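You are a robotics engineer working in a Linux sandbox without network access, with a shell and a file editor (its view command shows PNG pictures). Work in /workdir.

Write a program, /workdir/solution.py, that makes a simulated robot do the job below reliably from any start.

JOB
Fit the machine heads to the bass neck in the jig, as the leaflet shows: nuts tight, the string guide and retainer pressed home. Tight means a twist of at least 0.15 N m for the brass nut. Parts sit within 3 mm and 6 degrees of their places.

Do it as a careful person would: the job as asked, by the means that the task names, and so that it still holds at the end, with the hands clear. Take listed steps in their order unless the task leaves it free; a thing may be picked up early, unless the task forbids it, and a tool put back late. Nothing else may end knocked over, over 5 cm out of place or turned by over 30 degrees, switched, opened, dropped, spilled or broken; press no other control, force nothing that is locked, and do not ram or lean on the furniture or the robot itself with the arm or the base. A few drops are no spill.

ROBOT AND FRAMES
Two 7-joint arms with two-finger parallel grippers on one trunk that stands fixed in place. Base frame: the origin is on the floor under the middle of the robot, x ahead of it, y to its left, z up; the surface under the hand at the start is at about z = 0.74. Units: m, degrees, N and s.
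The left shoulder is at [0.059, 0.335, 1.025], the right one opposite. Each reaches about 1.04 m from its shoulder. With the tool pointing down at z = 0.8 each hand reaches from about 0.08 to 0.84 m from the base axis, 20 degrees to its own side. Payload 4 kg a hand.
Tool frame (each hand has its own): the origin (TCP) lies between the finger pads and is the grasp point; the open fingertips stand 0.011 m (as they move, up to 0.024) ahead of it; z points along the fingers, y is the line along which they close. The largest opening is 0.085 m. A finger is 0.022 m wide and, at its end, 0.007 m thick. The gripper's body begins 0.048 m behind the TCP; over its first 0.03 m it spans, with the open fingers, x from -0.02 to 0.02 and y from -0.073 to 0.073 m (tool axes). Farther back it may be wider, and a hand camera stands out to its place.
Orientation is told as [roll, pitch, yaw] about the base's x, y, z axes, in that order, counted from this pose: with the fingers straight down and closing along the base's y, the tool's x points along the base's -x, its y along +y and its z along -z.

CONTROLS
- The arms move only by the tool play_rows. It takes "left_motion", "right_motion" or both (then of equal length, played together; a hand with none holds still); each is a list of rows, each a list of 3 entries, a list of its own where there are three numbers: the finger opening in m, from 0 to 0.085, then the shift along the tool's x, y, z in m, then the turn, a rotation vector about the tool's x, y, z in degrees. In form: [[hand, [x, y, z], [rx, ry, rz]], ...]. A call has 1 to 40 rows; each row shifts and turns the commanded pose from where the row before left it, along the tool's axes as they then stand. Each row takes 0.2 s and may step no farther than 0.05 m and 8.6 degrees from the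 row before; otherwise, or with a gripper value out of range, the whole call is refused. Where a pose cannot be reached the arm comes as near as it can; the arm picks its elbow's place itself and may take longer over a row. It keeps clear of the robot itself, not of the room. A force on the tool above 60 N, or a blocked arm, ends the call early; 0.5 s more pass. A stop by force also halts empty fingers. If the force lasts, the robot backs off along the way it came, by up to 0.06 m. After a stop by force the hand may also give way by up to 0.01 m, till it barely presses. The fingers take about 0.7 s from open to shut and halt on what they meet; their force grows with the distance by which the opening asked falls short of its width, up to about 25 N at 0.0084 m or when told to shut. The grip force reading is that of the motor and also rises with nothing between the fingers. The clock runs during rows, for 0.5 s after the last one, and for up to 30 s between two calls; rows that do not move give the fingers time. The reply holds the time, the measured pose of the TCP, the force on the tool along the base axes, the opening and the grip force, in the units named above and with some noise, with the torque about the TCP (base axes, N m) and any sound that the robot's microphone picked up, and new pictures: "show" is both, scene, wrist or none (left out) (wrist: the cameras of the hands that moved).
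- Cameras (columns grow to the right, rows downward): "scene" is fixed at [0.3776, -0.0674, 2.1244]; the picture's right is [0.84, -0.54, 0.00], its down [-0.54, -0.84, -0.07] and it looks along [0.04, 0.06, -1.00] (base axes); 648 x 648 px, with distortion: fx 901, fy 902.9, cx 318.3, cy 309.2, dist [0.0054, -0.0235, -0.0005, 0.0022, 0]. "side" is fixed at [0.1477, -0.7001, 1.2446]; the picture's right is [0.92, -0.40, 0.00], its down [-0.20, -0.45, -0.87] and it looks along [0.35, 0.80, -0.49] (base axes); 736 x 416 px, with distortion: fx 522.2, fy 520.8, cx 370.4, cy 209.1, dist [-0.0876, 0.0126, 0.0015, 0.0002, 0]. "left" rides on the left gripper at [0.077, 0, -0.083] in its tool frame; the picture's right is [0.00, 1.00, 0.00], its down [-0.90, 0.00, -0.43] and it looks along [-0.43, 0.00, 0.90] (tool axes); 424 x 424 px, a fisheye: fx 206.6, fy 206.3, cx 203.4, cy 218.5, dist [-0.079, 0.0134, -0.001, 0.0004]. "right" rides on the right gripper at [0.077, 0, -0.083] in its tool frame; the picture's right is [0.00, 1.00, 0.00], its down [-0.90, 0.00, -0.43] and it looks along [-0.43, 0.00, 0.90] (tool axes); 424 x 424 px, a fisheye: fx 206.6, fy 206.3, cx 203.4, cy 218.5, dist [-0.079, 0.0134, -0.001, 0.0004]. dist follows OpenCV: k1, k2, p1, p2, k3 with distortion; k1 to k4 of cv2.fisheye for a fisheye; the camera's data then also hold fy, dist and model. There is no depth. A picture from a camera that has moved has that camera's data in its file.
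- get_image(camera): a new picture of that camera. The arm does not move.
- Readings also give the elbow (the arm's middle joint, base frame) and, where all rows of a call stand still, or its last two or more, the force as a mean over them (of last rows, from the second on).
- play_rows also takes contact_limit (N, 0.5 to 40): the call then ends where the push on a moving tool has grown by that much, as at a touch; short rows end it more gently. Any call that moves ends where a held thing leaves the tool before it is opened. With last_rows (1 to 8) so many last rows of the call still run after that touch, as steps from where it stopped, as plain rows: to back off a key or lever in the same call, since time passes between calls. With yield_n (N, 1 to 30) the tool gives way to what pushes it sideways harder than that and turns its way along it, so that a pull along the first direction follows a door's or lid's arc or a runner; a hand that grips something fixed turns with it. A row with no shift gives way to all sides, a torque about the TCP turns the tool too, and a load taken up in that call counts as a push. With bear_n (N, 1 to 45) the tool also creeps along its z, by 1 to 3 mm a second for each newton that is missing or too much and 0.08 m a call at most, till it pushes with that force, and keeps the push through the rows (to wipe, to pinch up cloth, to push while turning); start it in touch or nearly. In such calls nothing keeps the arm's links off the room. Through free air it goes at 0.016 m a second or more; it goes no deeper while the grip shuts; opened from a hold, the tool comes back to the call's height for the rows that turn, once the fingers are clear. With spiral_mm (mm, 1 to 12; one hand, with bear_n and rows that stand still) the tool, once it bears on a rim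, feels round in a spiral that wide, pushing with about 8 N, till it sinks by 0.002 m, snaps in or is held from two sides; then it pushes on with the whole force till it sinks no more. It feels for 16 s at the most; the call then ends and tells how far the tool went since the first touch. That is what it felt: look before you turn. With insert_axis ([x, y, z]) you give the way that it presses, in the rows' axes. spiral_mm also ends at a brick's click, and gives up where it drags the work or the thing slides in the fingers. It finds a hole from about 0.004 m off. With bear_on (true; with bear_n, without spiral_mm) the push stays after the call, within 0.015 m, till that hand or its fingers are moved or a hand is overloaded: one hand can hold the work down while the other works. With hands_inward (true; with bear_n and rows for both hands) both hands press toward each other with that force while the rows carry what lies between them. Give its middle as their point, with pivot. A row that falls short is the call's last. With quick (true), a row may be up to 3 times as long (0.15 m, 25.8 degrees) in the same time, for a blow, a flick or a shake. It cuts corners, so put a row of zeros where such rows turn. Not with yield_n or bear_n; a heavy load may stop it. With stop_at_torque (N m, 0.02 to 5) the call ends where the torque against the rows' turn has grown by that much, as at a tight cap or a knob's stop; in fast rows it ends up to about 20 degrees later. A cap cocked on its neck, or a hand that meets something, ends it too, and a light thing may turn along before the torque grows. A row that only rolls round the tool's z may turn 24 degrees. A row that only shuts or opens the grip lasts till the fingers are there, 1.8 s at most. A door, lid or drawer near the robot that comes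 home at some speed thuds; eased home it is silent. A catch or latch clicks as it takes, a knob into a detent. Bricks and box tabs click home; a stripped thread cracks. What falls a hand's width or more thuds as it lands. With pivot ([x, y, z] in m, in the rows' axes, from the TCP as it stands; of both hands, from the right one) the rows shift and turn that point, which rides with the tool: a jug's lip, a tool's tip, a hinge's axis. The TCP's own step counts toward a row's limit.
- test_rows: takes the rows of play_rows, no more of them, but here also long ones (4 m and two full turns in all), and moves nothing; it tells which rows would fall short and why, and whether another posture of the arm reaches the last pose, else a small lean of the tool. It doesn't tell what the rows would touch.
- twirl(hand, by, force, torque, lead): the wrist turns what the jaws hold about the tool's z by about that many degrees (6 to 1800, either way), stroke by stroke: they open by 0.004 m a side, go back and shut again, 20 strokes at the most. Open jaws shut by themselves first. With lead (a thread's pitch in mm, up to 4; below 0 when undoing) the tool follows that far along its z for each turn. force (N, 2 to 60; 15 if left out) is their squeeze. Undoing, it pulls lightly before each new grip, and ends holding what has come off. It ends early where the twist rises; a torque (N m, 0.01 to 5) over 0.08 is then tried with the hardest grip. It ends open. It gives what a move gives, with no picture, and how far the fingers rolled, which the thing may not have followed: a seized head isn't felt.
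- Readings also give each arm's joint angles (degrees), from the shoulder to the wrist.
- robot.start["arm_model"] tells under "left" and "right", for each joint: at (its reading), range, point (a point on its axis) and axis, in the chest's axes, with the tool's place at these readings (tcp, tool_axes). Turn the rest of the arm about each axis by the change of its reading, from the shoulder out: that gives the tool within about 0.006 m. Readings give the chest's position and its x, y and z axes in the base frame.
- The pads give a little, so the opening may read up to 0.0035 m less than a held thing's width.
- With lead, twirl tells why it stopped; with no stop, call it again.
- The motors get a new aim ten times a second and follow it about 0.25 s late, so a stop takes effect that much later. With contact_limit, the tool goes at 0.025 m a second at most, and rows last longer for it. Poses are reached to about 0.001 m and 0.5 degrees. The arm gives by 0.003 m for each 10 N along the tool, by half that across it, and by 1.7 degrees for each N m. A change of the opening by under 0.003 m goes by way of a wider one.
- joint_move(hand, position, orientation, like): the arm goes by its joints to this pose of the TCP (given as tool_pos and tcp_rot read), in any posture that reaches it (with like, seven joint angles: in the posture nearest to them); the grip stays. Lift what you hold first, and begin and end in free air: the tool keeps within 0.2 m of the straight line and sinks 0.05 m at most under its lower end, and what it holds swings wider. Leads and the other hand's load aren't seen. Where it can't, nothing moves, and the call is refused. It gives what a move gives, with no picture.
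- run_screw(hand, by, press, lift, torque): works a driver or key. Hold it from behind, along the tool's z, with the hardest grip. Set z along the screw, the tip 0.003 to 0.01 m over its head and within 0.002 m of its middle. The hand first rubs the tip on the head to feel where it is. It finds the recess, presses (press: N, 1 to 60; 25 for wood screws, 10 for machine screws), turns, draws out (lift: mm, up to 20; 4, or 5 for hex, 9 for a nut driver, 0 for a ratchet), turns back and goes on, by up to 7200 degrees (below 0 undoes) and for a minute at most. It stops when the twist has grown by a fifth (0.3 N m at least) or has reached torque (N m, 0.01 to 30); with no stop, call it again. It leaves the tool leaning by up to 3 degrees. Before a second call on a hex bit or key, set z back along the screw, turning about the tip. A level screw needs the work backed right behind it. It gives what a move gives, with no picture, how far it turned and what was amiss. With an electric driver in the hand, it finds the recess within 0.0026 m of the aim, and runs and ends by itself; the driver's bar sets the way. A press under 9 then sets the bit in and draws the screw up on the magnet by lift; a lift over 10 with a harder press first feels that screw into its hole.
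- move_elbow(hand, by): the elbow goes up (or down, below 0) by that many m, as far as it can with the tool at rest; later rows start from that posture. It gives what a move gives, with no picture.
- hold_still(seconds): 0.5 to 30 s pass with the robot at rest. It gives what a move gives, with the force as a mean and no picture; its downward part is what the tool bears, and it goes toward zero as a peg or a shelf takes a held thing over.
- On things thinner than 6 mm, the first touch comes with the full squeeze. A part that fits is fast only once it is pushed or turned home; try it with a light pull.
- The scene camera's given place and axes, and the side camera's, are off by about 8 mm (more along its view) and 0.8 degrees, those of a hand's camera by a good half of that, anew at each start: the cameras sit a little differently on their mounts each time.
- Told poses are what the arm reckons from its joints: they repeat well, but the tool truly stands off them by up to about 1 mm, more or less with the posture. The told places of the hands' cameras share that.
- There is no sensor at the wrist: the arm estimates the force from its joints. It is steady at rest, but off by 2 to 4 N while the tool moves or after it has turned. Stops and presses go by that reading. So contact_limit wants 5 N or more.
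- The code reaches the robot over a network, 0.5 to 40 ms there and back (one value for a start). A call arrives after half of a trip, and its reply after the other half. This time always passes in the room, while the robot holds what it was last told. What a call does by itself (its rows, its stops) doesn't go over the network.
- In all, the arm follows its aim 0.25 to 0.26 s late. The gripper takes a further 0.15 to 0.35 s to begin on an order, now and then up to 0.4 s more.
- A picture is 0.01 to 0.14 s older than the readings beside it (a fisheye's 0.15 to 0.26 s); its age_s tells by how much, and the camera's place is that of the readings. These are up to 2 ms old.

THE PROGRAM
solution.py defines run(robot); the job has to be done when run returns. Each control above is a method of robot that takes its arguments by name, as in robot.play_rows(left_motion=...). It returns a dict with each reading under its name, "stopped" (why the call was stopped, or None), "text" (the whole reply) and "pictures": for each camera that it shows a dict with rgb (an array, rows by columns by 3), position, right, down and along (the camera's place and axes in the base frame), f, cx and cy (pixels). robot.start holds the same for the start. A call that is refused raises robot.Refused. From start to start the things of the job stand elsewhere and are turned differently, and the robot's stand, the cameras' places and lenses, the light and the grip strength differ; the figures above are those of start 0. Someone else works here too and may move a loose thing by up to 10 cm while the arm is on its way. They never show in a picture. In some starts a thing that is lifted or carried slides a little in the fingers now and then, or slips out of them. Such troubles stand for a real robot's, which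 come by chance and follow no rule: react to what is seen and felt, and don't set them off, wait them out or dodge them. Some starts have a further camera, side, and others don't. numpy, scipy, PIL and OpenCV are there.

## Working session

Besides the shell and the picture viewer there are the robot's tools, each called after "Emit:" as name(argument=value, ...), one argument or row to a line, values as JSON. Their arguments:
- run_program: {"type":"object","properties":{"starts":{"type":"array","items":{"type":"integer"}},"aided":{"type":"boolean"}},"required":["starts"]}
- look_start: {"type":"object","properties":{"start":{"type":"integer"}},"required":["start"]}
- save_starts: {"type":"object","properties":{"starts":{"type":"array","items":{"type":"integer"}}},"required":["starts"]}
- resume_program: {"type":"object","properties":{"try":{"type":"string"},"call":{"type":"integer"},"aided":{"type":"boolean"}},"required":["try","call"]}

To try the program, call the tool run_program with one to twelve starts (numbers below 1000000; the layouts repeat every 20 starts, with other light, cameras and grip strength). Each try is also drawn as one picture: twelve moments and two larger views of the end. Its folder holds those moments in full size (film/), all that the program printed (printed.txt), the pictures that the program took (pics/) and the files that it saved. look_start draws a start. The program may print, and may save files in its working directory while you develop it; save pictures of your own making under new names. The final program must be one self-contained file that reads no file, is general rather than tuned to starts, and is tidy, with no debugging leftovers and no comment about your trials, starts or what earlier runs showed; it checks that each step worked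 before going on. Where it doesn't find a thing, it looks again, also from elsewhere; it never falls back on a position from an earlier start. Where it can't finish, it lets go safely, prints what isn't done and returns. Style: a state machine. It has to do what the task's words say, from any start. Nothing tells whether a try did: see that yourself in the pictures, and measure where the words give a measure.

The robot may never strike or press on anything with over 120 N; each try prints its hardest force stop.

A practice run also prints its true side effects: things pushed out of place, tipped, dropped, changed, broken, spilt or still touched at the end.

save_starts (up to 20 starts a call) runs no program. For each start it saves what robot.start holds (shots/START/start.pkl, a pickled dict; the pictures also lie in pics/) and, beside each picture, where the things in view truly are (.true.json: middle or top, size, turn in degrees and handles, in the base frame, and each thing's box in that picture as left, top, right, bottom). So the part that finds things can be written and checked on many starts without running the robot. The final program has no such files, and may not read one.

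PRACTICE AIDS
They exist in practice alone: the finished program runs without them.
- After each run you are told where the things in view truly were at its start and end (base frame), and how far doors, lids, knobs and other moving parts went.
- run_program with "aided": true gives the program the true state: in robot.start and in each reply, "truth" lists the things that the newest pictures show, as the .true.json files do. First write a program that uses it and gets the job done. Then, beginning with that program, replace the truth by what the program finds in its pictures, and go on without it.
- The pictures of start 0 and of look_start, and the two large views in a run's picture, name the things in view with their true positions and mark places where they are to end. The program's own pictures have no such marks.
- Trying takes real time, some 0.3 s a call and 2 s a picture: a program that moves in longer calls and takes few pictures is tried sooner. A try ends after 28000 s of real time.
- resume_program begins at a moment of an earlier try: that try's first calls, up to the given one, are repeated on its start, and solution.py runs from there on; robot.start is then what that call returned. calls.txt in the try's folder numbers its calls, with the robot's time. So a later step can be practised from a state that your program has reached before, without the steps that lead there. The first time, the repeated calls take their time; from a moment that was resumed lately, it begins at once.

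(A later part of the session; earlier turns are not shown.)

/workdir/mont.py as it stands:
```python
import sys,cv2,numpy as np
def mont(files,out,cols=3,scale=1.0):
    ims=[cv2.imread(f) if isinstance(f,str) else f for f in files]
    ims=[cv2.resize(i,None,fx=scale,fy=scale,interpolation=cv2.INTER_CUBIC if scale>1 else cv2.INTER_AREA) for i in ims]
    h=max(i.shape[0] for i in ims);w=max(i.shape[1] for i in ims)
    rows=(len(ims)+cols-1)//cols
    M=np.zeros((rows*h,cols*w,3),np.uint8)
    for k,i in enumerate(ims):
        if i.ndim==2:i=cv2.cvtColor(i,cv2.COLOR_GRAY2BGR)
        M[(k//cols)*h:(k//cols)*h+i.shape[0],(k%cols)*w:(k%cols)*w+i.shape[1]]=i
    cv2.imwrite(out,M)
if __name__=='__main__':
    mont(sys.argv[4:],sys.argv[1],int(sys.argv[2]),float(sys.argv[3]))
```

View /workdir/v/a.png

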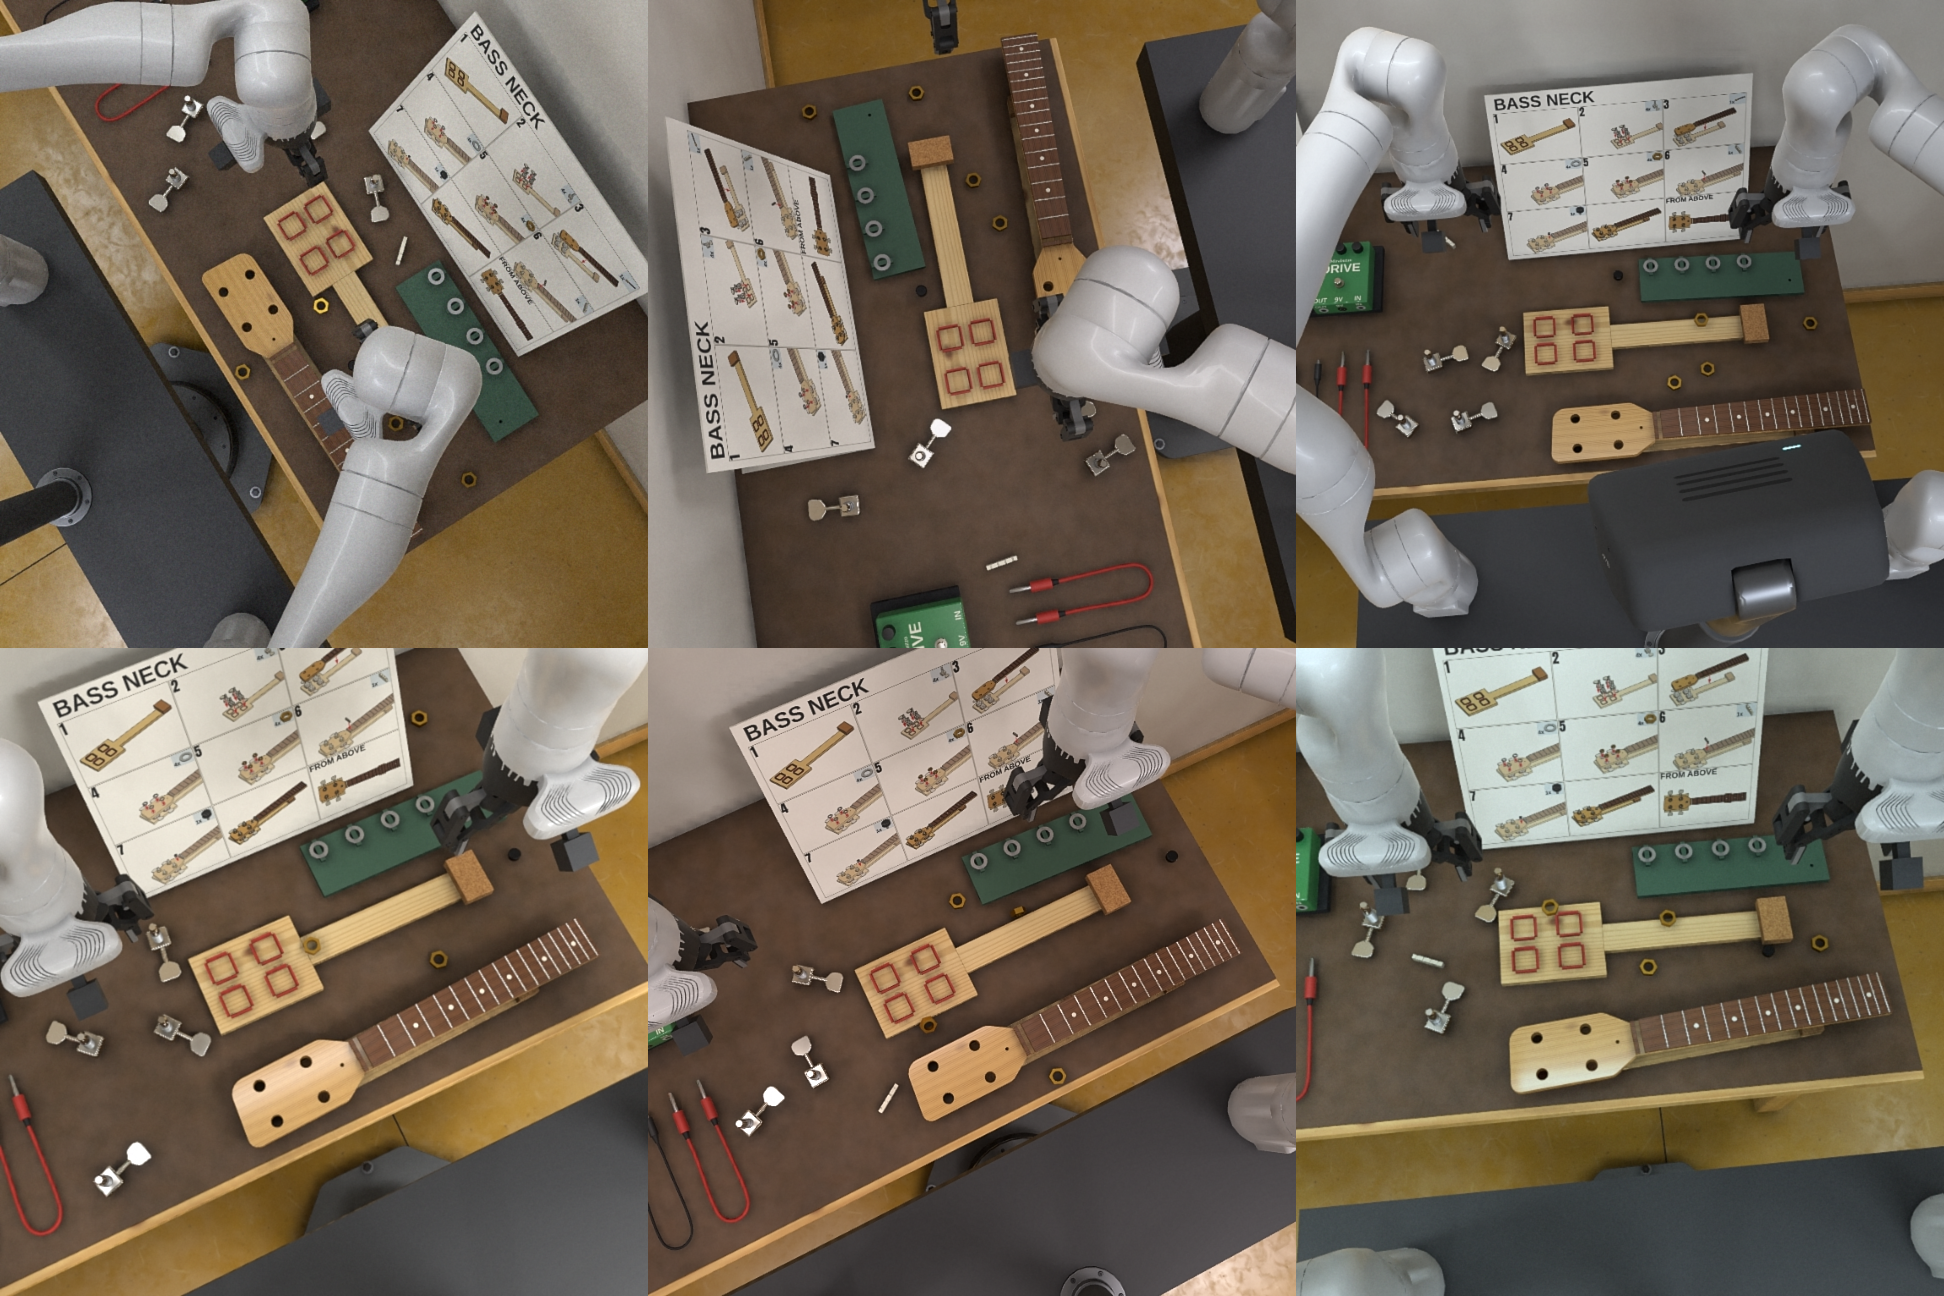

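View /workdir/v/b.png

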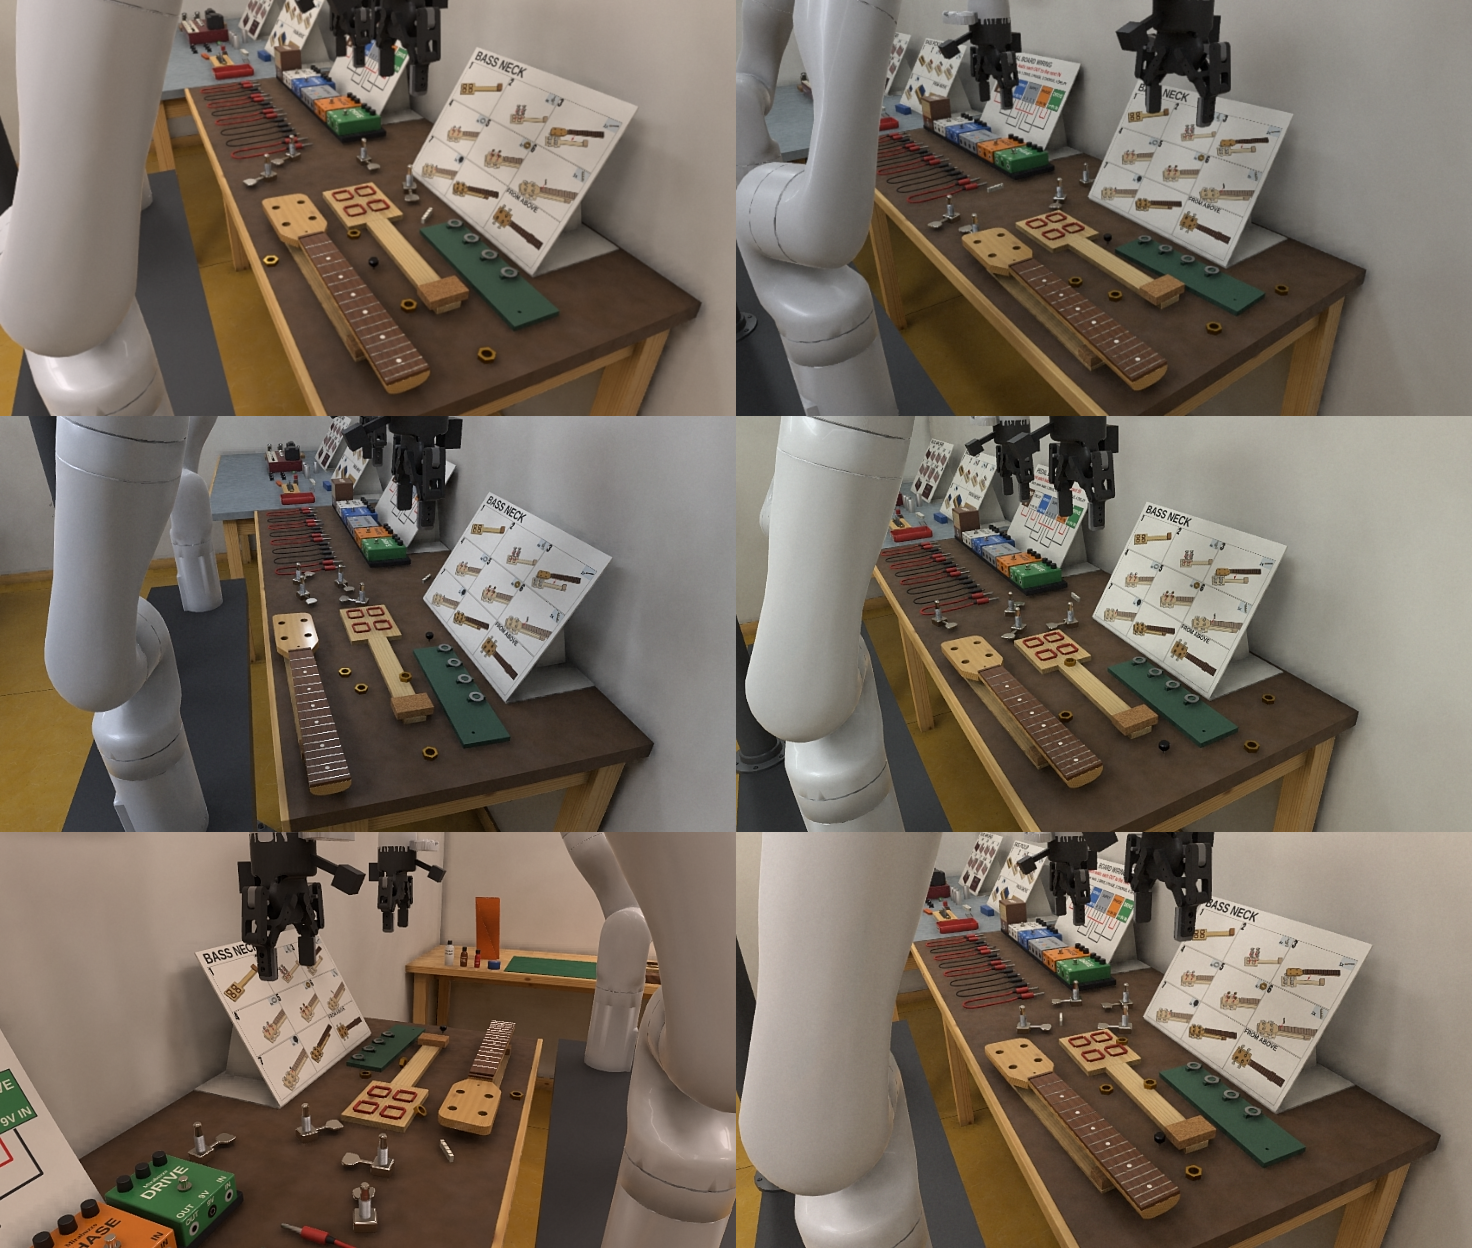

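```bash
cd /workdir; cat > tr.py <<'E'
import json,pickle,glob
def truth(s):
    T={}
    for f in glob.glob(f'shots/{s}/pics/*.true.json'):
        for t in json.load(open(f))['things']:
            T[(t['name'],tuple(t.get('centre',t.get('top'))))]=t
    return [t for k,t in sorted(T.items())]
E
python3 - <<'E'
from tr import *
for s in range(20):
    T=truth(s)
    o=[]
    for n,ab in(('bass neck','NECK'),('black string retainer','RET'),('white string guide','GUIDE'),('brass nut','NUT'),('machine head','MH'),('washer','W')):
        L=[t for t in T if t['name']==n]
        if ab=='W':L=L[:1]
        o.append(ab+' '+' '.join('(%d,%d%s|%d%s)'%(t['centre'][0]*1000,t['centre'][1]*1000,(',z%d'%(t['centre'][2]*1000) if t['foot_top_z'][0]!=0.74 and ab not in('W','NECK') or t['tilt'] else ''),t['yaw'],(' TILT%d'%t['tilt'] if t['tilt'] else '')) for t in L))
    print(s,' '.join(o), set(t['name'] for t in T)-{'bass neck','black string retainer','white string guide','brass nut','machine head','washer'})
E
python3 mont.py v/a.png 4 0.75 shots/{6,7,8,9,10,11,12,13}/pics/000_scene.png;python3 mont.py v/b.png 3 1 shots/{14,15,16,17,18,19}/pics/000_scene.png
```

```text
0 NECK (348,-79|-88) RET (426,-67|38) GUIDE (584,42|131) NUT (277,15|16) (433,37|-41) (434,-176|-39) (482,-306|-165) MH (328,317|-69) (408,398|-63) (572,298|4) (595,132|-21) W (606,-182|-90) {'cork neck cradle'}
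1 NECK (376,-239|-92) RET (588,-126|82) GUIDE (547,273|98) NUT (452,-209|-14) (478,-285|150) (539,-444|-35) (709,-444|-60) MH (367,158|-68) (388,65|-179) (615,94|-45) (764,156|86) W (637,-179|-86) {'green parts board'}
2 NECK (268,-89|-89) RET (545,34|-158) GUIDE (645,333|134) NUT (347,-43|137) (366,-100|-32) (433,-282|56) (450,-99,z756|-123) MH (313,285|19) (320,409|139) (417,331|16) (423,243|-121) W (553,-185|-91) {'green parts board'}
3 NECK (331,-79|-87) RET (490,-309|-100) GUIDE (669,316|176) NUT (402,-149|-69) (487,-4,z756|-164) (612,-372|-5) (736,-291|66) MH (328,325|19) (449,195|-50) (503,321|137) (560,176|-94) W (606,-232|-90) {'red patch plug'}
4 NECK (292,-154|-90) RET (440,-397|145) GUIDE (304,132|33) NUT (227,-95|-142) (372,38,z750|164 TILT41) (464,-153,z751|-136 TILT90) (520,-80|104) MH (366,298|24) (397,210|94) (502,153|-38) (626,258|-8) W (549,-295|-93) {'green parts board'}
5 NECK (338,-58|-85) RET (442,-171|-77) GUIDE (475,301|158) NUT (437,-4|-69) (450,-247|144) (503,-38,z756|-23) (536,126,z756|67) MH (404,278|65) (522,383|-108) (559,204|-121) (620,312|-100) W (606,-182|-90) {'red patch plug'}
6 NECK (401,-166|-92) RET (555,-341|58) GUIDE (772,288|-59) NUT (490,-258|-168) (601,-193,z756|98) (611,-376|80) (615,-77,z750|92 TILT90) MH (421,195|109) (598,208|-8) (685,171|171) (699,33|158) W (706,-282|-90) {'cork neck cradle'}
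7 NECK (276,-208|-92) RET (396,-335|-148) GUIDE (682,146|163) NUT (405,-154,z750|42 TILT35) (452,-31,z756|-160) (487,-264,z749|116 TILT34) (496,23,z751|-110 TILT54) MH (351,308|-68) (353,116|-7) (459,193|127) (554,126|18) W (556,-282|-90) {'neck leaflet'}
8 NECK (333,-101|-86) RET (420,-147|-155) GUIDE (301,294|78) NUT (448,-67|-17) (497,-33,z756|111) (505,-314|65) (564,-13|1) MH (390,328|-73) (441,215|123) (548,301|-154) (595,147|34) W (602,-231|-91) {'green parts board'}
9 NECK (317,-224|-92) RET (460,-409|121) GUIDE (394,19|-165) NUT (413,-222|8) (416,-418|91) (564,-102|-109) (649,-463|143) MH (340,171|-96) (438,140|173) (504,207|11) (617,216|-115) W (606,-332|-90) {'green parts board'}
10 NECK (254,-106|-89) RET (382,-337|-72) GUIDE (529,30|143) NUT (331,-341|-107) (333,-48|25) (485,-108,z749|61 TILT30) (645,-291|131) MH (392,261|-36) (495,311|85) (541,155|-156) (686,277|174) W (556,-232|-90) {'green parts board'}
11 NECK (392,-149|-90) RET (477,-312|89) GUIDE (635,92|-58) NUT (468,-161|94) (527,-148,z756|-52) (636,-48|69) (707,-353|-18) MH (318,91|-180) (398,151|83) (425,242|-29) (557,192|-89) W (634,-307|-91) {'green parts board'}
12 NECK (352,-85|-91) RET (459,-45|177) GUIDE (617,33|-22) NUT (463,35|-52) (530,-104,z756|-65) (575,252|-149) (645,268|-81) MH (387,354|-124) (396,252|-44) (482,248|-171) (641,136|170) W (641,-221|-95) {'red patch plug'}
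13 NECK (358,-89|-87) RET (484,-160|120) GUIDE (782,317|-30) NUT (477,-54|17) (513,101,z756|28) (598,45|75) (668,-266,z754|145) MH (361,222|-155) (551,282|141) (656,123|171) (688,311|-19) W (656,-182|-90) {'red patch plug'}
14 NECK (256,-81|-92) RET (381,-60|-155) GUIDE (418,237|115) NUT (352,-251|105) (367,-349|164) (451,-9,z756|69) (545,-329,z754|127) MH (330,284|-163) (515,272|-99) (534,-15|81) (536,123|-159) W (544,-266|-94) {'neck leaflet'}
15 NECK (288,-173|-85) RET (381,-278|153) GUIDE (700,248|-161) NUT (407,-11,z751|-103 TILT49) (494,-238,z754|-115) (523,28|-147) (575,38|-2) MH (277,195|-138) (290,313|-143) (457,294|9) (543,210|127) W (541,-251|-95) {'green parts board'}
16 NECK (289,-124|-91) RET (378,-146|165) GUIDE (580,260|-61) NUT (374,-8|-138) (382,-277|-119) (500,-305|-135) (620,-267|-152) MH (315,236|60) (323,397|-19) (465,313|-89) (601,349|45) W (534,-159|-92) {'green parts board'}
17 NECK (421,-64|-90) RET (526,-101|-178) GUIDE (496,352|-22) NUT (505,-308|71) (590,-69,z756|32) (612,6,z751|75 TILT50) (705,-306,z754|102) MH (432,277|171) (561,349|-10) (680,175|62) (764,324|37) W (699,-211|-91) {'cork neck cradle'}
18 NECK (411,-262|-87) RET (518,-301|-37) GUIDE (682,163|-95) NUT (502,-206|151) (557,-439|109) (612,-198,z751|175 TILT53) (666,-472|-145) MH (448,55|130) (553,95|-154) (591,204|-94) (683,-29|-19) W (706,-332|-90) {'cork neck cradle'}
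19 NECK (293,-150|-103) RET (471,-51|-47) GUIDE (522,38|138) NUT (426,40,z756|16) (469,-130|-57) (485,-261,z750|98 TILT90) (624,-323|64) MH (308,211|154) (347,329|125) (425,243|-146) (518,262|-89) W (556,-182|-90) {'green parts board'}
```

View /workdir/v/a.png

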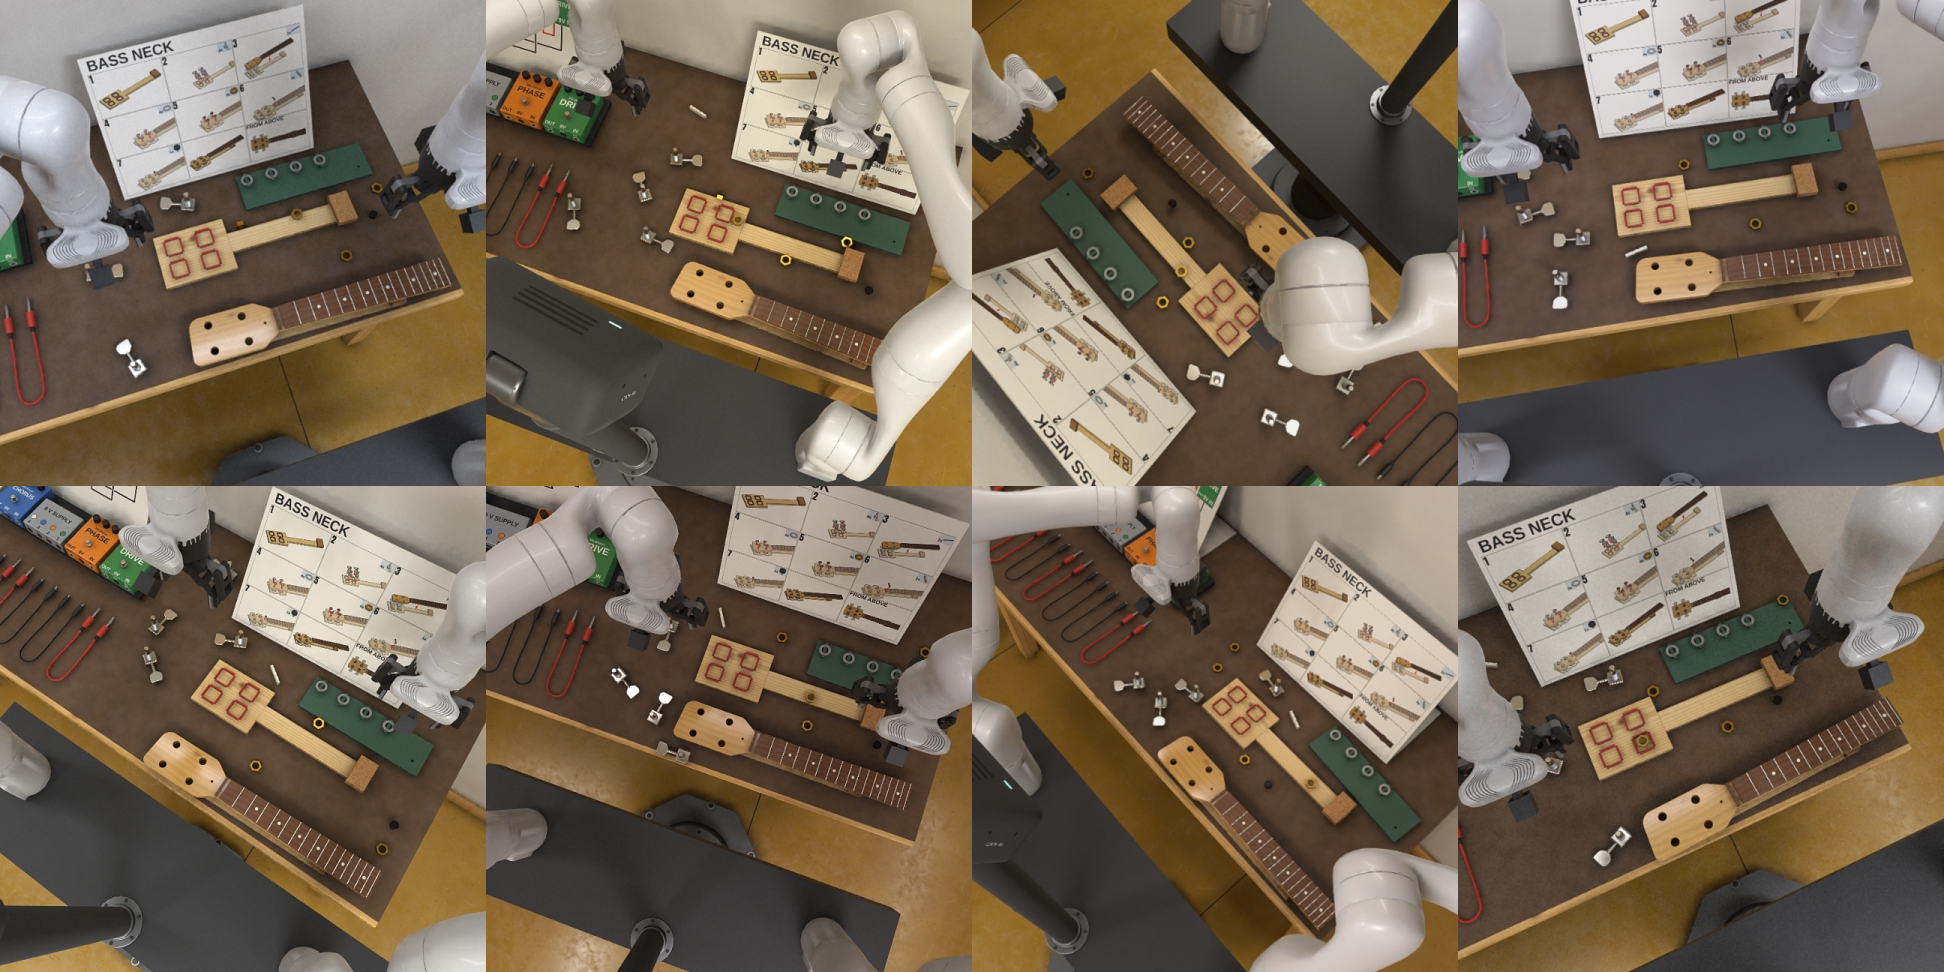

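View /workdir/v/b.png

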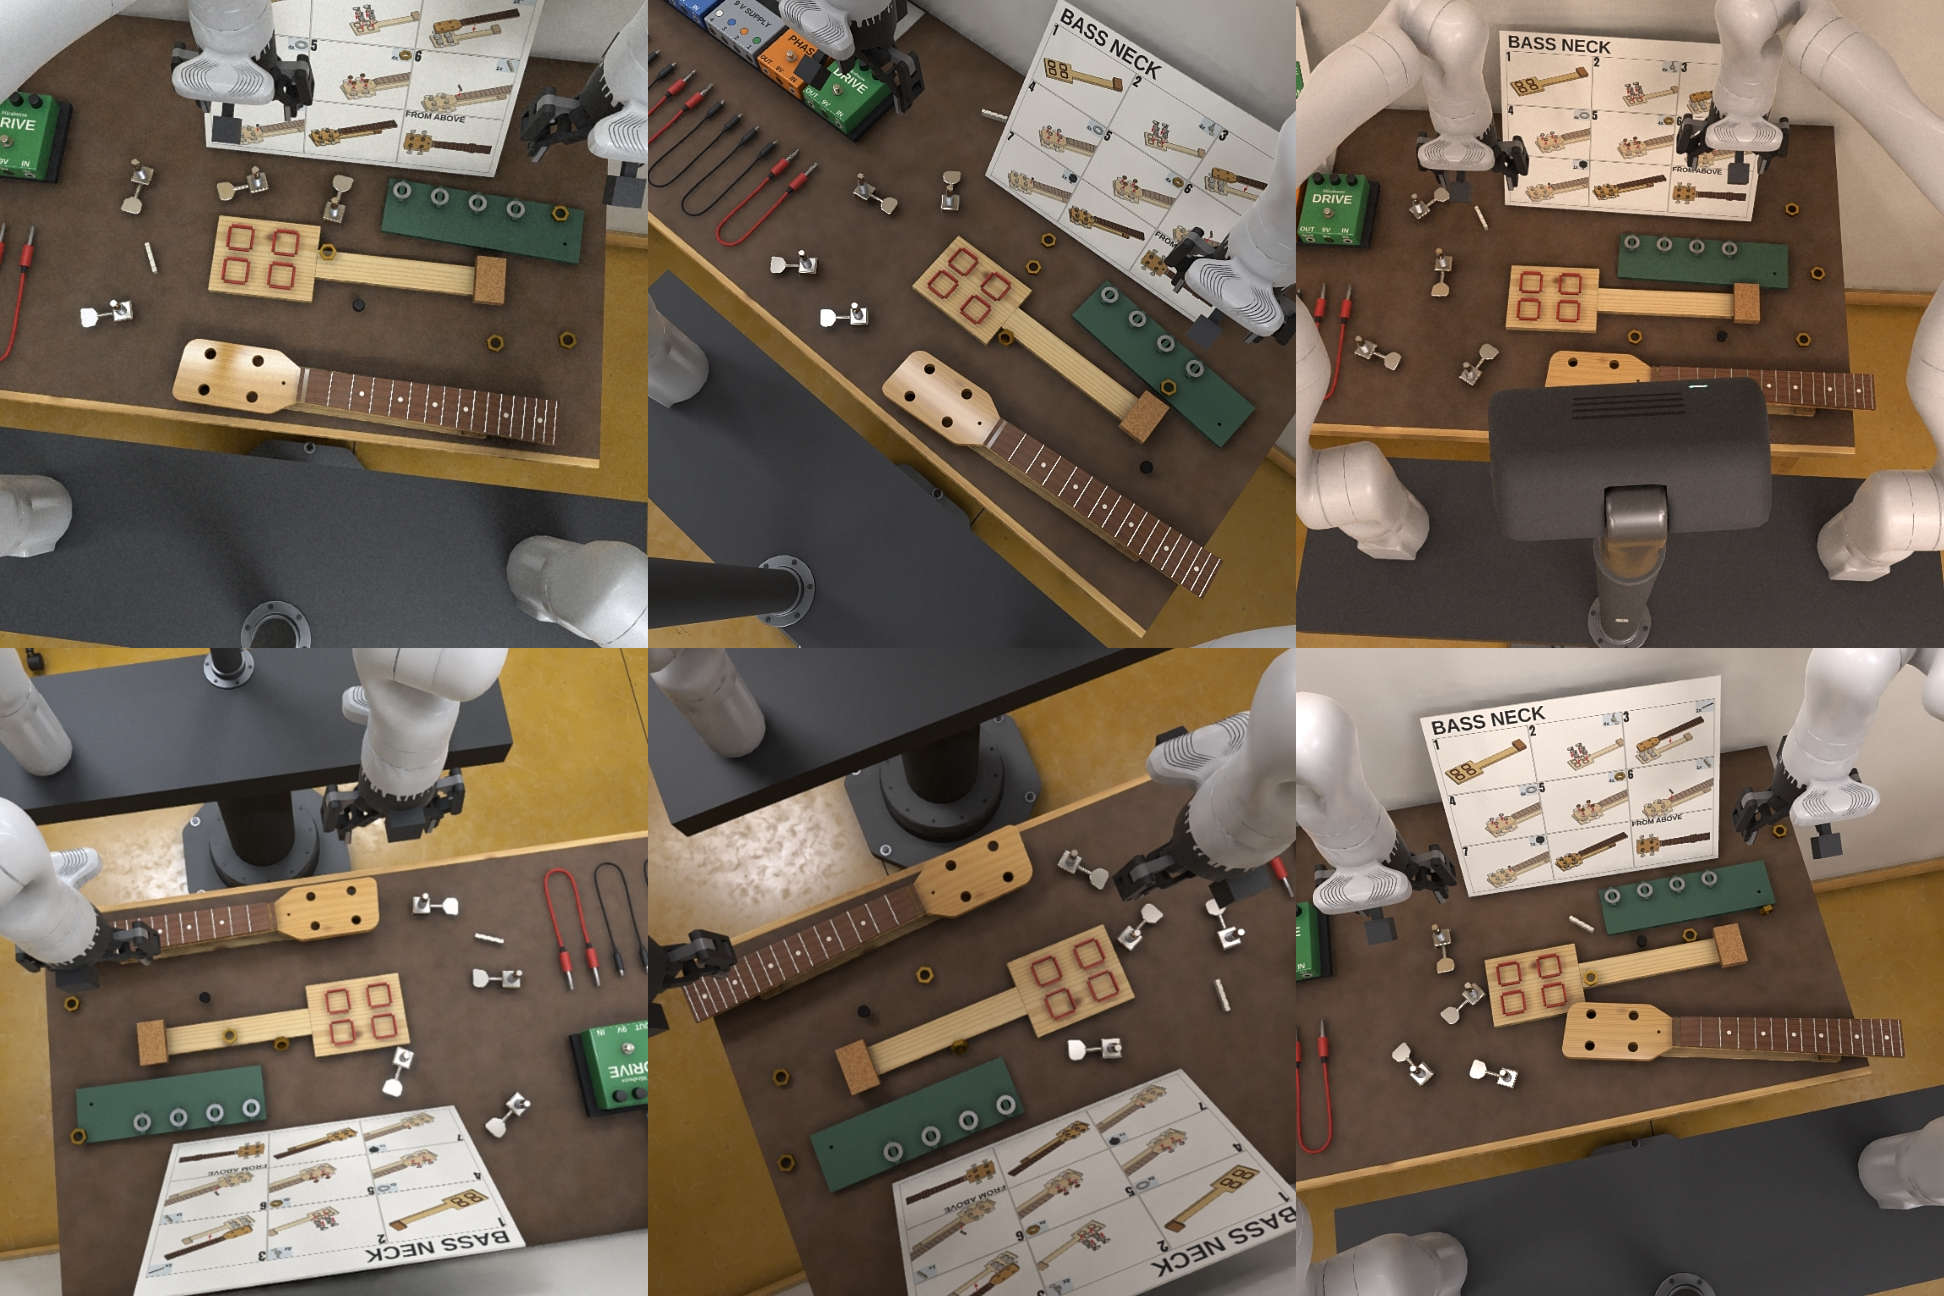

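```bash
cd /workdir; cat > xlib.py <<'E'
import numpy as np, cv2, pickle, time, os, sys
from scipy.spatial.transform import Rotation as Rot
np.set_printoptions(precision=4,suppress=True,linewidth=200)
R0=np.array([[-1,0,0],[0,1,0],[0,0,-1.]])
def rpy(r,p,y): return Rot.from_euler('xyz',[r,p,y],degrees=True).as_matrix()@R0
def torpy(R): return Rot.from_matrix(R@R0.T).as_euler('xyz',degrees=True)
class X:
    def __init__(s,robot):
        s.r=robot; s.last=robot.start; s.g={h:min(0.085,robot.start[h+'_grip_width']) for h in('left','right')}; s.n=0; s.shots=[]
    def pose(s,h): return np.array(s.last[h+'_tool_pos']),rpy(*s.last[h+'_tcp_rot'])
    def upd(s,r):
        d=dict(s.last); d.update(r); s.last=d; return r
    def rows(s,h,p,R,g=None,step=0.04,ang=8,nmin=1):
        p0,Ra=s.pose(h); p=np.array(p,float)
        if R is None: R=Ra
        if g is None: g=s.g[h]
        s.g[h]=g
        rv=Rot.from_matrix(Ra.T@R).as_rotvec()
        n=max(nmin,int(np.ceil(max(np.linalg.norm(p-p0)/step,np.degrees(np.linalg.norm(rv))/ang))))
        out=[]
        for i in range(n):
            Ri=Ra@Rot.from_rotvec(rv*i/n).as_matrix()
            out.append([float(g),(Ri.T@(p-p0)/n).tolist(),np.degrees(rv/n).tolist()])
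        return out
    def play(s,h,rows,**k):
        for i in range(0,len(rows),40):
            r=s.upd(s.r.play_rows(**{h+'_motion':rows[i:i+40]},**k))
            if r['stopped']: print('STOPPED',r['stopped']); break
        return r
    def go(s,h,p,R=None,g=None,step=0.04,ang=8,**k):
        r=s.play(h,s.rows(h,p,R,g,step,ang),**k)
        s.say(h,'go %s'%np.round(p,4)); return r
    def say(s,h,t=''):
        r=s.last
        print('%.1f'%r['clock'],h,t,'->',r[h+'_tool_pos'],r[h+'_tcp_rot'],'F',r[h+'_contact_force'],'M',r[h+'_moment'],'w',r[h+'_grip_width'],r[h+'_gripper_force'],'q',r[h+'_joint angles'])
    def grip(s,h,g,n=1):
        s.g[h]=g; r=s.play(h,[[g,[0,0,0],[0,0,0]]]*n); s.say(h,'grip %.4f'%g); return r
    def pic(s,c,tag=''):
        r=s.upd(s.r.get_image(camera=c)); p=dict(r['pictures'][c]); p['tag']=tag; p['cam']=c
        for h in('left','right'): p[h+'_pose']=s.pose(h); p[h+'_w']=s.last[h+'_grip_width']; p[h+'_q']=s.last[h+'_joint angles']
        p['truth']=r.get('truth'); s.shots.append(p); pickle.dump(s.shots,open('shots.pkl','wb')); return p
    def camlook(s,h,cam,target,yaw=None,**k):
        """put the camera at cam, looking at target"""
        cam=np.array(cam,float); d=np.array(target)-cam; d/=np.linalg.norm(d)
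        if yaw is None: yaw=np.degrees(np.arctan2(d[1],d[0]))
        el=np.degrees(np.arctan2(d[0]*np.cos(np.radians(yaw))+d[1]*np.sin(np.radians(yaw)),-d[2]))
        R=rpy(0,-(el-25.5+12),yaw)
        return s.go(h,cam-R@[0.077,0,-0.083],R,**k)
E
cat > solution.py <<'E'
import sys; sys.path.insert(0,'/workdir')
from xlib import *
def run(robot):
    x=X(robot)
    print(os.getcwd(), os.cpu_count(), [k for k in robot.start])
    print(robot.start.get('truth'))
    r=x.go('left',[0.45,0.4,1.02],rpy(0,0,0)); print(r['text']); print(list(r))
    for y in (0.04,-0.07,-0.18):
        for cam,t in (([0.63,y,1.03],[0.75,y,0.93]),([0.59,y,0.97],[0.71,y,0.86]),([0.56,y,0.92],[0.68,y,0.78])):
            R=rpy(0,-35,0)
            c=np.array(cam)+[-0.035,0,0.02]
            x.go('right',c-R@[0.077,0,-0.083],R)
            p=x.pic('right')
    print(x.last['text'])
    print(p['truth'])
E
```

```text
(no output)
```

```bash
cd /workdir; python3 - <<'E'
from tr import *
for s in (7,14,0,1,6):
    for t in truth(s):
        if t['name'] in('neck leaflet','green parts board','cork neck cradle','washer'): print(s,t)
E
```

```text
7 {'name': 'neck leaflet', 'centre': [0.693, -0.176, 0.873], 'size': [0.42, 0.193, 0.265], 'yaw': -90.0, 'tilt': 0, 'foot_top_z': [0.74, 1.005], 'box': [-12, 220, 140, 376]}
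7 {'name': 'washer', 'centre': [0.556, -0.282, 0.758], 'size': [0.025, 0.024, 0.002], 'yaw': -90.0, 'tilt': 0, 'foot_top_z': [0.757, 0.759], 'box': [18, 205, 23, 214]}
7 {'name': 'washer', 'centre': [0.556, -0.228, 0.758], 'size': [0.025, 0.024, 0.002], 'yaw': -90.0, 'tilt': 0, 'foot_top_z': [0.757, 0.759], 'box': [27, 205, 33, 214]}
7 {'name': 'washer', 'centre': [0.556, -0.174, 0.758], 'size': [0.025, 0.024, 0.002], 'yaw': -90.0, 'tilt': 0, 'foot_top_z': [0.757, 0.759], 'box': [37, 204, 44, 214]}
7 {'name': 'washer', 'centre': [0.556, -0.12, 0.758], 'size': [0.025, 0.024, 0.002], 'yaw': -90.0, 'tilt': 0, 'foot_top_z': [0.757, 0.759], 'box': [50, 203, 58, 213]}
14 {'name': 'neck leaflet', 'centre': [0.691, -0.025, 0.873], 'size': [0.42, 0.193, 0.265], 'yaw': -90.0, 'tilt': 0, 'foot_top_z': [0.74, 1.005], 'box': [5, 203, 282, 383]}
14 {'name': 'washer', 'centre': [0.544, -0.266, 0.758], 'size': [0.025, 0.024, 0.002], 'yaw': -94.0, 'tilt': 0, 'foot_top_z': [0.757, 0.759], 'box': [35, 182, 43, 193]}
14 {'name': 'washer', 'centre': [0.547, -0.212, 0.758], 'size': [0.025, 0.024, 0.002], 'yaw': -94.0, 'tilt': 0, 'foot_top_z': [0.757, 0.759], 'box': [49, 180, 59, 194]}
14 {'name': 'washer', 'centre': [0.551, -0.158, 0.758], 'size': [0.025, 0.024, 0.002], 'yaw': -94.0, 'tilt': 0, 'foot_top_z': [0.757, 0.759], 'box': [67, 180, 78, 193]}
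14 {'name': 'washer', 'centre': [0.554, -0.104, 0.758], 'size': [0.025, 0.024, 0.002], 'yaw': -94.0, 'tilt': 0, 'foot_top_z': [0.757, 0.759], 'box': [88, 180, 100, 194]}
0 {'name': 'cork neck cradle', 'centre': [0.348, -0.078, 0.751], 'size': [0.33, 0.06, 0.022], 'yaw': -88.0, 'tilt': 0, 'foot_top_z': [0.74, 0.762], 'box': [17, 77, 126, 146]}
0 {'name': 'washer', 'centre': [0.606, -0.182, 0.758], 'size': [0.025, 0.024, 0.002], 'yaw': -90.0, 'tilt': 0, 'foot_top_z': [0.757, 0.759], 'box': [43, 222, 50, 231]}
0 {'name': 'washer', 'centre': [0.606, -0.128, 0.758], 'size': [0.025, 0.024, 0.002], 'yaw': -90.0, 'tilt': 0, 'foot_top_z': [0.757, 0.759], 'box': [56, 222, 64, 232]}
0 {'name': 'washer', 'centre': [0.606, -0.074, 0.758], 'size': [0.025, 0.024, 0.002], 'yaw': -90.0, 'tilt': 0, 'foot_top_z': [0.757, 0.759], 'box': [71, 222, 80, 233]}
0 {'name': 'washer', 'centre': [0.606, -0.02, 0.758], 'size': [0.025, 0.024, 0.002], 'yaw': -90.0, 'tilt': 0, 'foot_top_z': [0.757, 0.759], 'box': [89, 222, 99, 233]}
1 {'name': 'green parts board', 'centre': [0.624, -0.3, 0.748], 'size': [0.28, 0.08, 0.017], 'yaw': -86.0, 'tilt': 0, 'foot_top_z': [0.74, 0.757], 'box': [34, 226, 117, 266]}
1 {'name': 'washer', 'centre': [0.637, -0.179, 0.758], 'size': [0.025, 0.024, 0.002], 'yaw': -86.0, 'tilt': 0, 'foot_top_z': [0.757, 0.759], 'box': [101, 250, 110, 259]}
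1 {'name': 'washer', 'centre': [0.641, -0.233, 0.758], 'size': [0.025, 0.024, 0.002], 'yaw': -86.0, 'tilt': 0, 'foot_top_z': [0.757, 0.759], 'box': [83, 250, 93, 259]}
1 {'name': 'washer', 'centre': [0.645, -0.287, 0.758], 'size': [0.025, 0.024, 0.002], 'yaw': -86.0, 'tilt': 0, 'foot_top_z': [0.757, 0.759], 'box': [69, 250, 76, 258]}
1 {'name': 'washer', 'centre': [0.648, -0.341, 0.758], 'size': [0.025, 0.024, 0.002], 'yaw': -86.0, 'tilt': 0, 'foot_top_z': [0.757, 0.759], 'box': [56, 249, 63, 257]}
6 {'name': 'cork neck cradle', 'centre': [0.401, -0.165, 0.751], 'size': [0.33, 0.06, 0.022], 'yaw': -92.0, 'tilt': 0, 'foot_top_z': [0.74, 0.762], 'box': [17, 99, 117, 157]}
6 {'name': 'washer', 'centre': [0.706, -0.282, 0.758], 'size': [0.025, 0.024, 0.002], 'yaw': -90.0, 'tilt': 0, 'foot_top_z': [0.757, 0.759], 'box': [47, 243, 53, 251]}
6 {'name': 'washer', 'centre': [0.706, -0.228, 0.758], 'size': [0.025, 0.024, 0.002], 'yaw': -90.0, 'tilt': 0, 'foot_top_z': [0.757, 0.759], 'box': [59, 244, 67, 253]}
6 {'name': 'washer', 'centre': [0.706, -0.174, 0.758], 'size': [0.025, 0.024, 0.002], 'yaw': -90.0, 'tilt': 0, 'foot_top_z': [0.757, 0.759], 'box': [73, 246, 81, 254]}
6 {'name': 'washer', 'centre': [0.706, -0.12, 0.758], 'size': [0.025, 0.024, 0.002], 'yaw': -90.0, 'tilt': 0, 'foot_top_z': [0.757, 0.759], 'box': [88, 247, 97, 256]}
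```

```bash
cd /workdir; cat > solution.py <<'E'
import sys; sys.path.insert(0,'/workdir')
from xlib import *
def run(robot):
    x=X(robot)
    print(os.getcwd(), os.cpu_count(), [k for k in robot.start])
    r=x.go('left',[0.45,0.4,1.02],rpy(0,0,0)); print(r['text']); print(list(r))
    for y in (0.10,-0.03,-0.16):
        for cam in ([0.655,y,1.06],[0.60,y,0.985],[0.55,y,0.915]):
            R=rpy(0,-25,0)
            c=np.array(cam)
            x.go('right',c-R@[0.077,0,-0.083],R)
            p=x.pic('right')
    print(x.last['text'])
    print(p['truth'])
E
```

```text
(no output)
```

Emit:
run_program(
  starts=[0],
  aided=true,
)

```text
start 0: the program ran to its end; ended at 16 s after 19 calls; force stops 0; side effects: none; picture: runs/002_start0/film.png
truly, at the start (base frame, m): machine head middle [0.595, 0.132, 0.77], turned -21.0 degrees; machine head middle [0.408, 0.398, 0.77], turned -63.0 degrees; machine head middle [0.328, 0.317, 0.77], turned -69.0 degrees; machine head middle [0.572, 0.298, 0.77], turned 4.0 degrees; bass neck middle [0.348, -0.079, 0.774], turned -88.0 degrees; washer middle [0.606, -0.02, 0.758], turned -90.0 degrees; washer middle [0.606, -0.074, 0.758], turned -90.0 degrees; washer middle [0.606, -0.128, 0.758], turned -90.0 degrees; washer middle [0.606, -0.182, 0.758], turned -90.0 degrees; brass nut middle [0.433, 0.037, 0.744], turned -41.0 degrees; brass nut middle [0.277, 0.015, 0.744], turned 16.0 degrees; brass nut middle [0.482, -0.306, 0.744], turned -165.0 degrees; brass nut middle [0.434, -0.176, 0.744], turned -39.0 degrees; white string guide middle [0.584, 0.042, 0.745], turned 131.0 degrees; black string retainer middle [0.426, -0.067, 0.75], turned 38.0 degrees; cork neck cradle middle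 [0.348, -0.078, 0.751], turned -88.0 degrees
truly, at the end (base frame, m): machine head middle [0.595, 0.132, 0.77], turned -21.0 degrees; machine head middle [0.408, 0.398, 0.77], turned -63.0 degrees; machine head middle [0.328, 0.317, 0.77], turned -69.0 degrees; machine head middle [0.572, 0.298, 0.77], turned 4.0 degrees; bass neck middle [0.348, -0.079, 0.774], turned -88.0 degrees; washer middle [0.606, -0.02, 0.758], turned -90.0 degrees; washer middle [0.606, -0.074, 0.758], turned -90.0 degrees; washer middle [0.606, -0.128, 0.758], turned -90.0 degrees; washer middle [0.606, -0.182, 0.758], turned -90.0 degrees; brass nut middle [0.433, 0.037, 0.744], turned -41.0 degrees; brass nut middle [0.277, 0.015, 0.744], turned 16.0 degrees; brass nut middle [0.482, -0.306, 0.744], turned -165.0 degrees; brass nut middle [0.434, -0.176, 0.744], turned -39.0 degrees; white string guide middle [0.584, 0.042, 0.745], turned 131.0 degrees; black string retainer middle [0.426, -0.067, 0.75], turned 38.0 degrees; green parts board middle [0.585, -0.14, 0.748], turned -90.0 degrees
6.9, 29.9, 45.0, 142.3]
16.0 right go [ 0.6549 -0.16    0.8723] -> [0.6553, -0.1595, 0.872] [0.1, -24.9, -0.1] F [-0.9, -0.2, 0.3] M [-0.06, -0.1, -0.08] w 0.0851 0.1 q [12.1, 38.6, -12.6, 92.7, 34.2, 29.9, 132.5]
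taken
[{'name': 'machine head', 'centre': [0.595, 0.132, 0.77], 'size': [0.029, 0.072, 0.06], 'yaw': -21.0, 'tilt': 0, 'foot_top_z': [0.74, 0.799]}, {'name': 'machine head', 'centre': [0.408, 0.398, 0.77], 'size': [0.029, 0.072, 0.06], 'yaw': -63.0, 'tilt': 0, 'foot_top_z': [0.74, 0.799]}, {'name': 'machine head', 'centre': [0.328, 0.317, 0.77], 'size': [0.029, 0.072, 0.06], 'yaw': -69.0, 'tilt': 0, 'foot_top_z': [0.74, 0.799]}, {'name': 'machine head', 'centre': [0.572, 0.298, 0.77], 'size': [0.029, 0.072, 0.06], 'yaw': 4.0, 'tilt': 0, 'foot_top_z': [0.74, 0.799]}, {'name': 'bass neck', 'centre': [0.348, -0.079, 0.774], 'size': [0.498, 0.084, 0.025], 'yaw': -88.0, 'tilt': 0, 'foot_top_z': [0.762, 0.787]}, {'name': 'washer', 'centre': [0.606, -0.02, 0.758], 'size': [0.025, 0.024, 0.002], 'yaw': -90.0, 'tilt': 0, 'foot_top_z': [0.757, 0.759]}, {'name': 'washer', 'centre': [0.606, -0.074, 0.758], 'size': [0.025, 0.024, 0.002], 'yaw': -90.0, 'tilt': 0, 'foot_top_z': [0.757, 0.759]}, {'name': 'washer', 'centre': [0.606, -0.128, 0.758], 'size': [0.025, 0.024, 0.002], 'yaw': -90.0, 'tilt': 0, 'foot_top_z': [0.757, 0.759]}, {'name': 'washer', 'centre': [0.606, -0.182, 0.758], 'size': [0.025, 0.024, 0.002], 'yaw': -90.0, 'tilt': 0, 'foot_top_z': [0.757, 0.759]}, {'name': 'brass nut', 'centre': [0.433, 0.037, 0.744], 'size': [0.021, 0.024, 0.008], 'yaw': -41.0, 'tilt': 0, 'foot_top_z': [0.74, 0.748]}, {'name': 'brass nut', 'centre': [0.277, 0.015, 0.744], 'size': [0.021, 0.024, 0.008], 'yaw': 16.0, 'tilt': 0, 'foot_top_z': [0.74, 0.748]}, {'name': 'brass nut', 'centre': [0.482, -0.306, 0.744], 'size': [0.021, 0.024, 0.008], 'yaw': -165.0, 'tilt': 0, 'foot_top_z': [0.74, 0.748]}, {'name': 'brass nut', 'centre': [0.434, -0.176, 0.744], 'size': [0.021, 0.024, 0.008], 'yaw': -39.0, 'tilt':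 0, 'foot_top_z': [0.74, 0.748]}, {'name': 'white string guide', 'centre': [0.584, 0.042, 0.745], 'size': [0.005, 0.044, 0.01], 'yaw': 131.0, 'tilt': 0, 'foot_top_z': [0.74, 0.75]}, {'name': 'black string retainer', 'centre': [0.426, -0.067, 0.75], 'size': [0.017, 0.017, 0.02], 'yaw': 38.0, 'tilt': 0, 'foot_top_z': [0.74, 0.76]}, {'name': 'green parts board', 'centre': [0.585, -0.14, 0.748], 'size': [0.28, 0.08, 0.017], 'yaw': -90.0, 'tilt': 0, 'foot_top_z': [0.74, 0.757]}]
```

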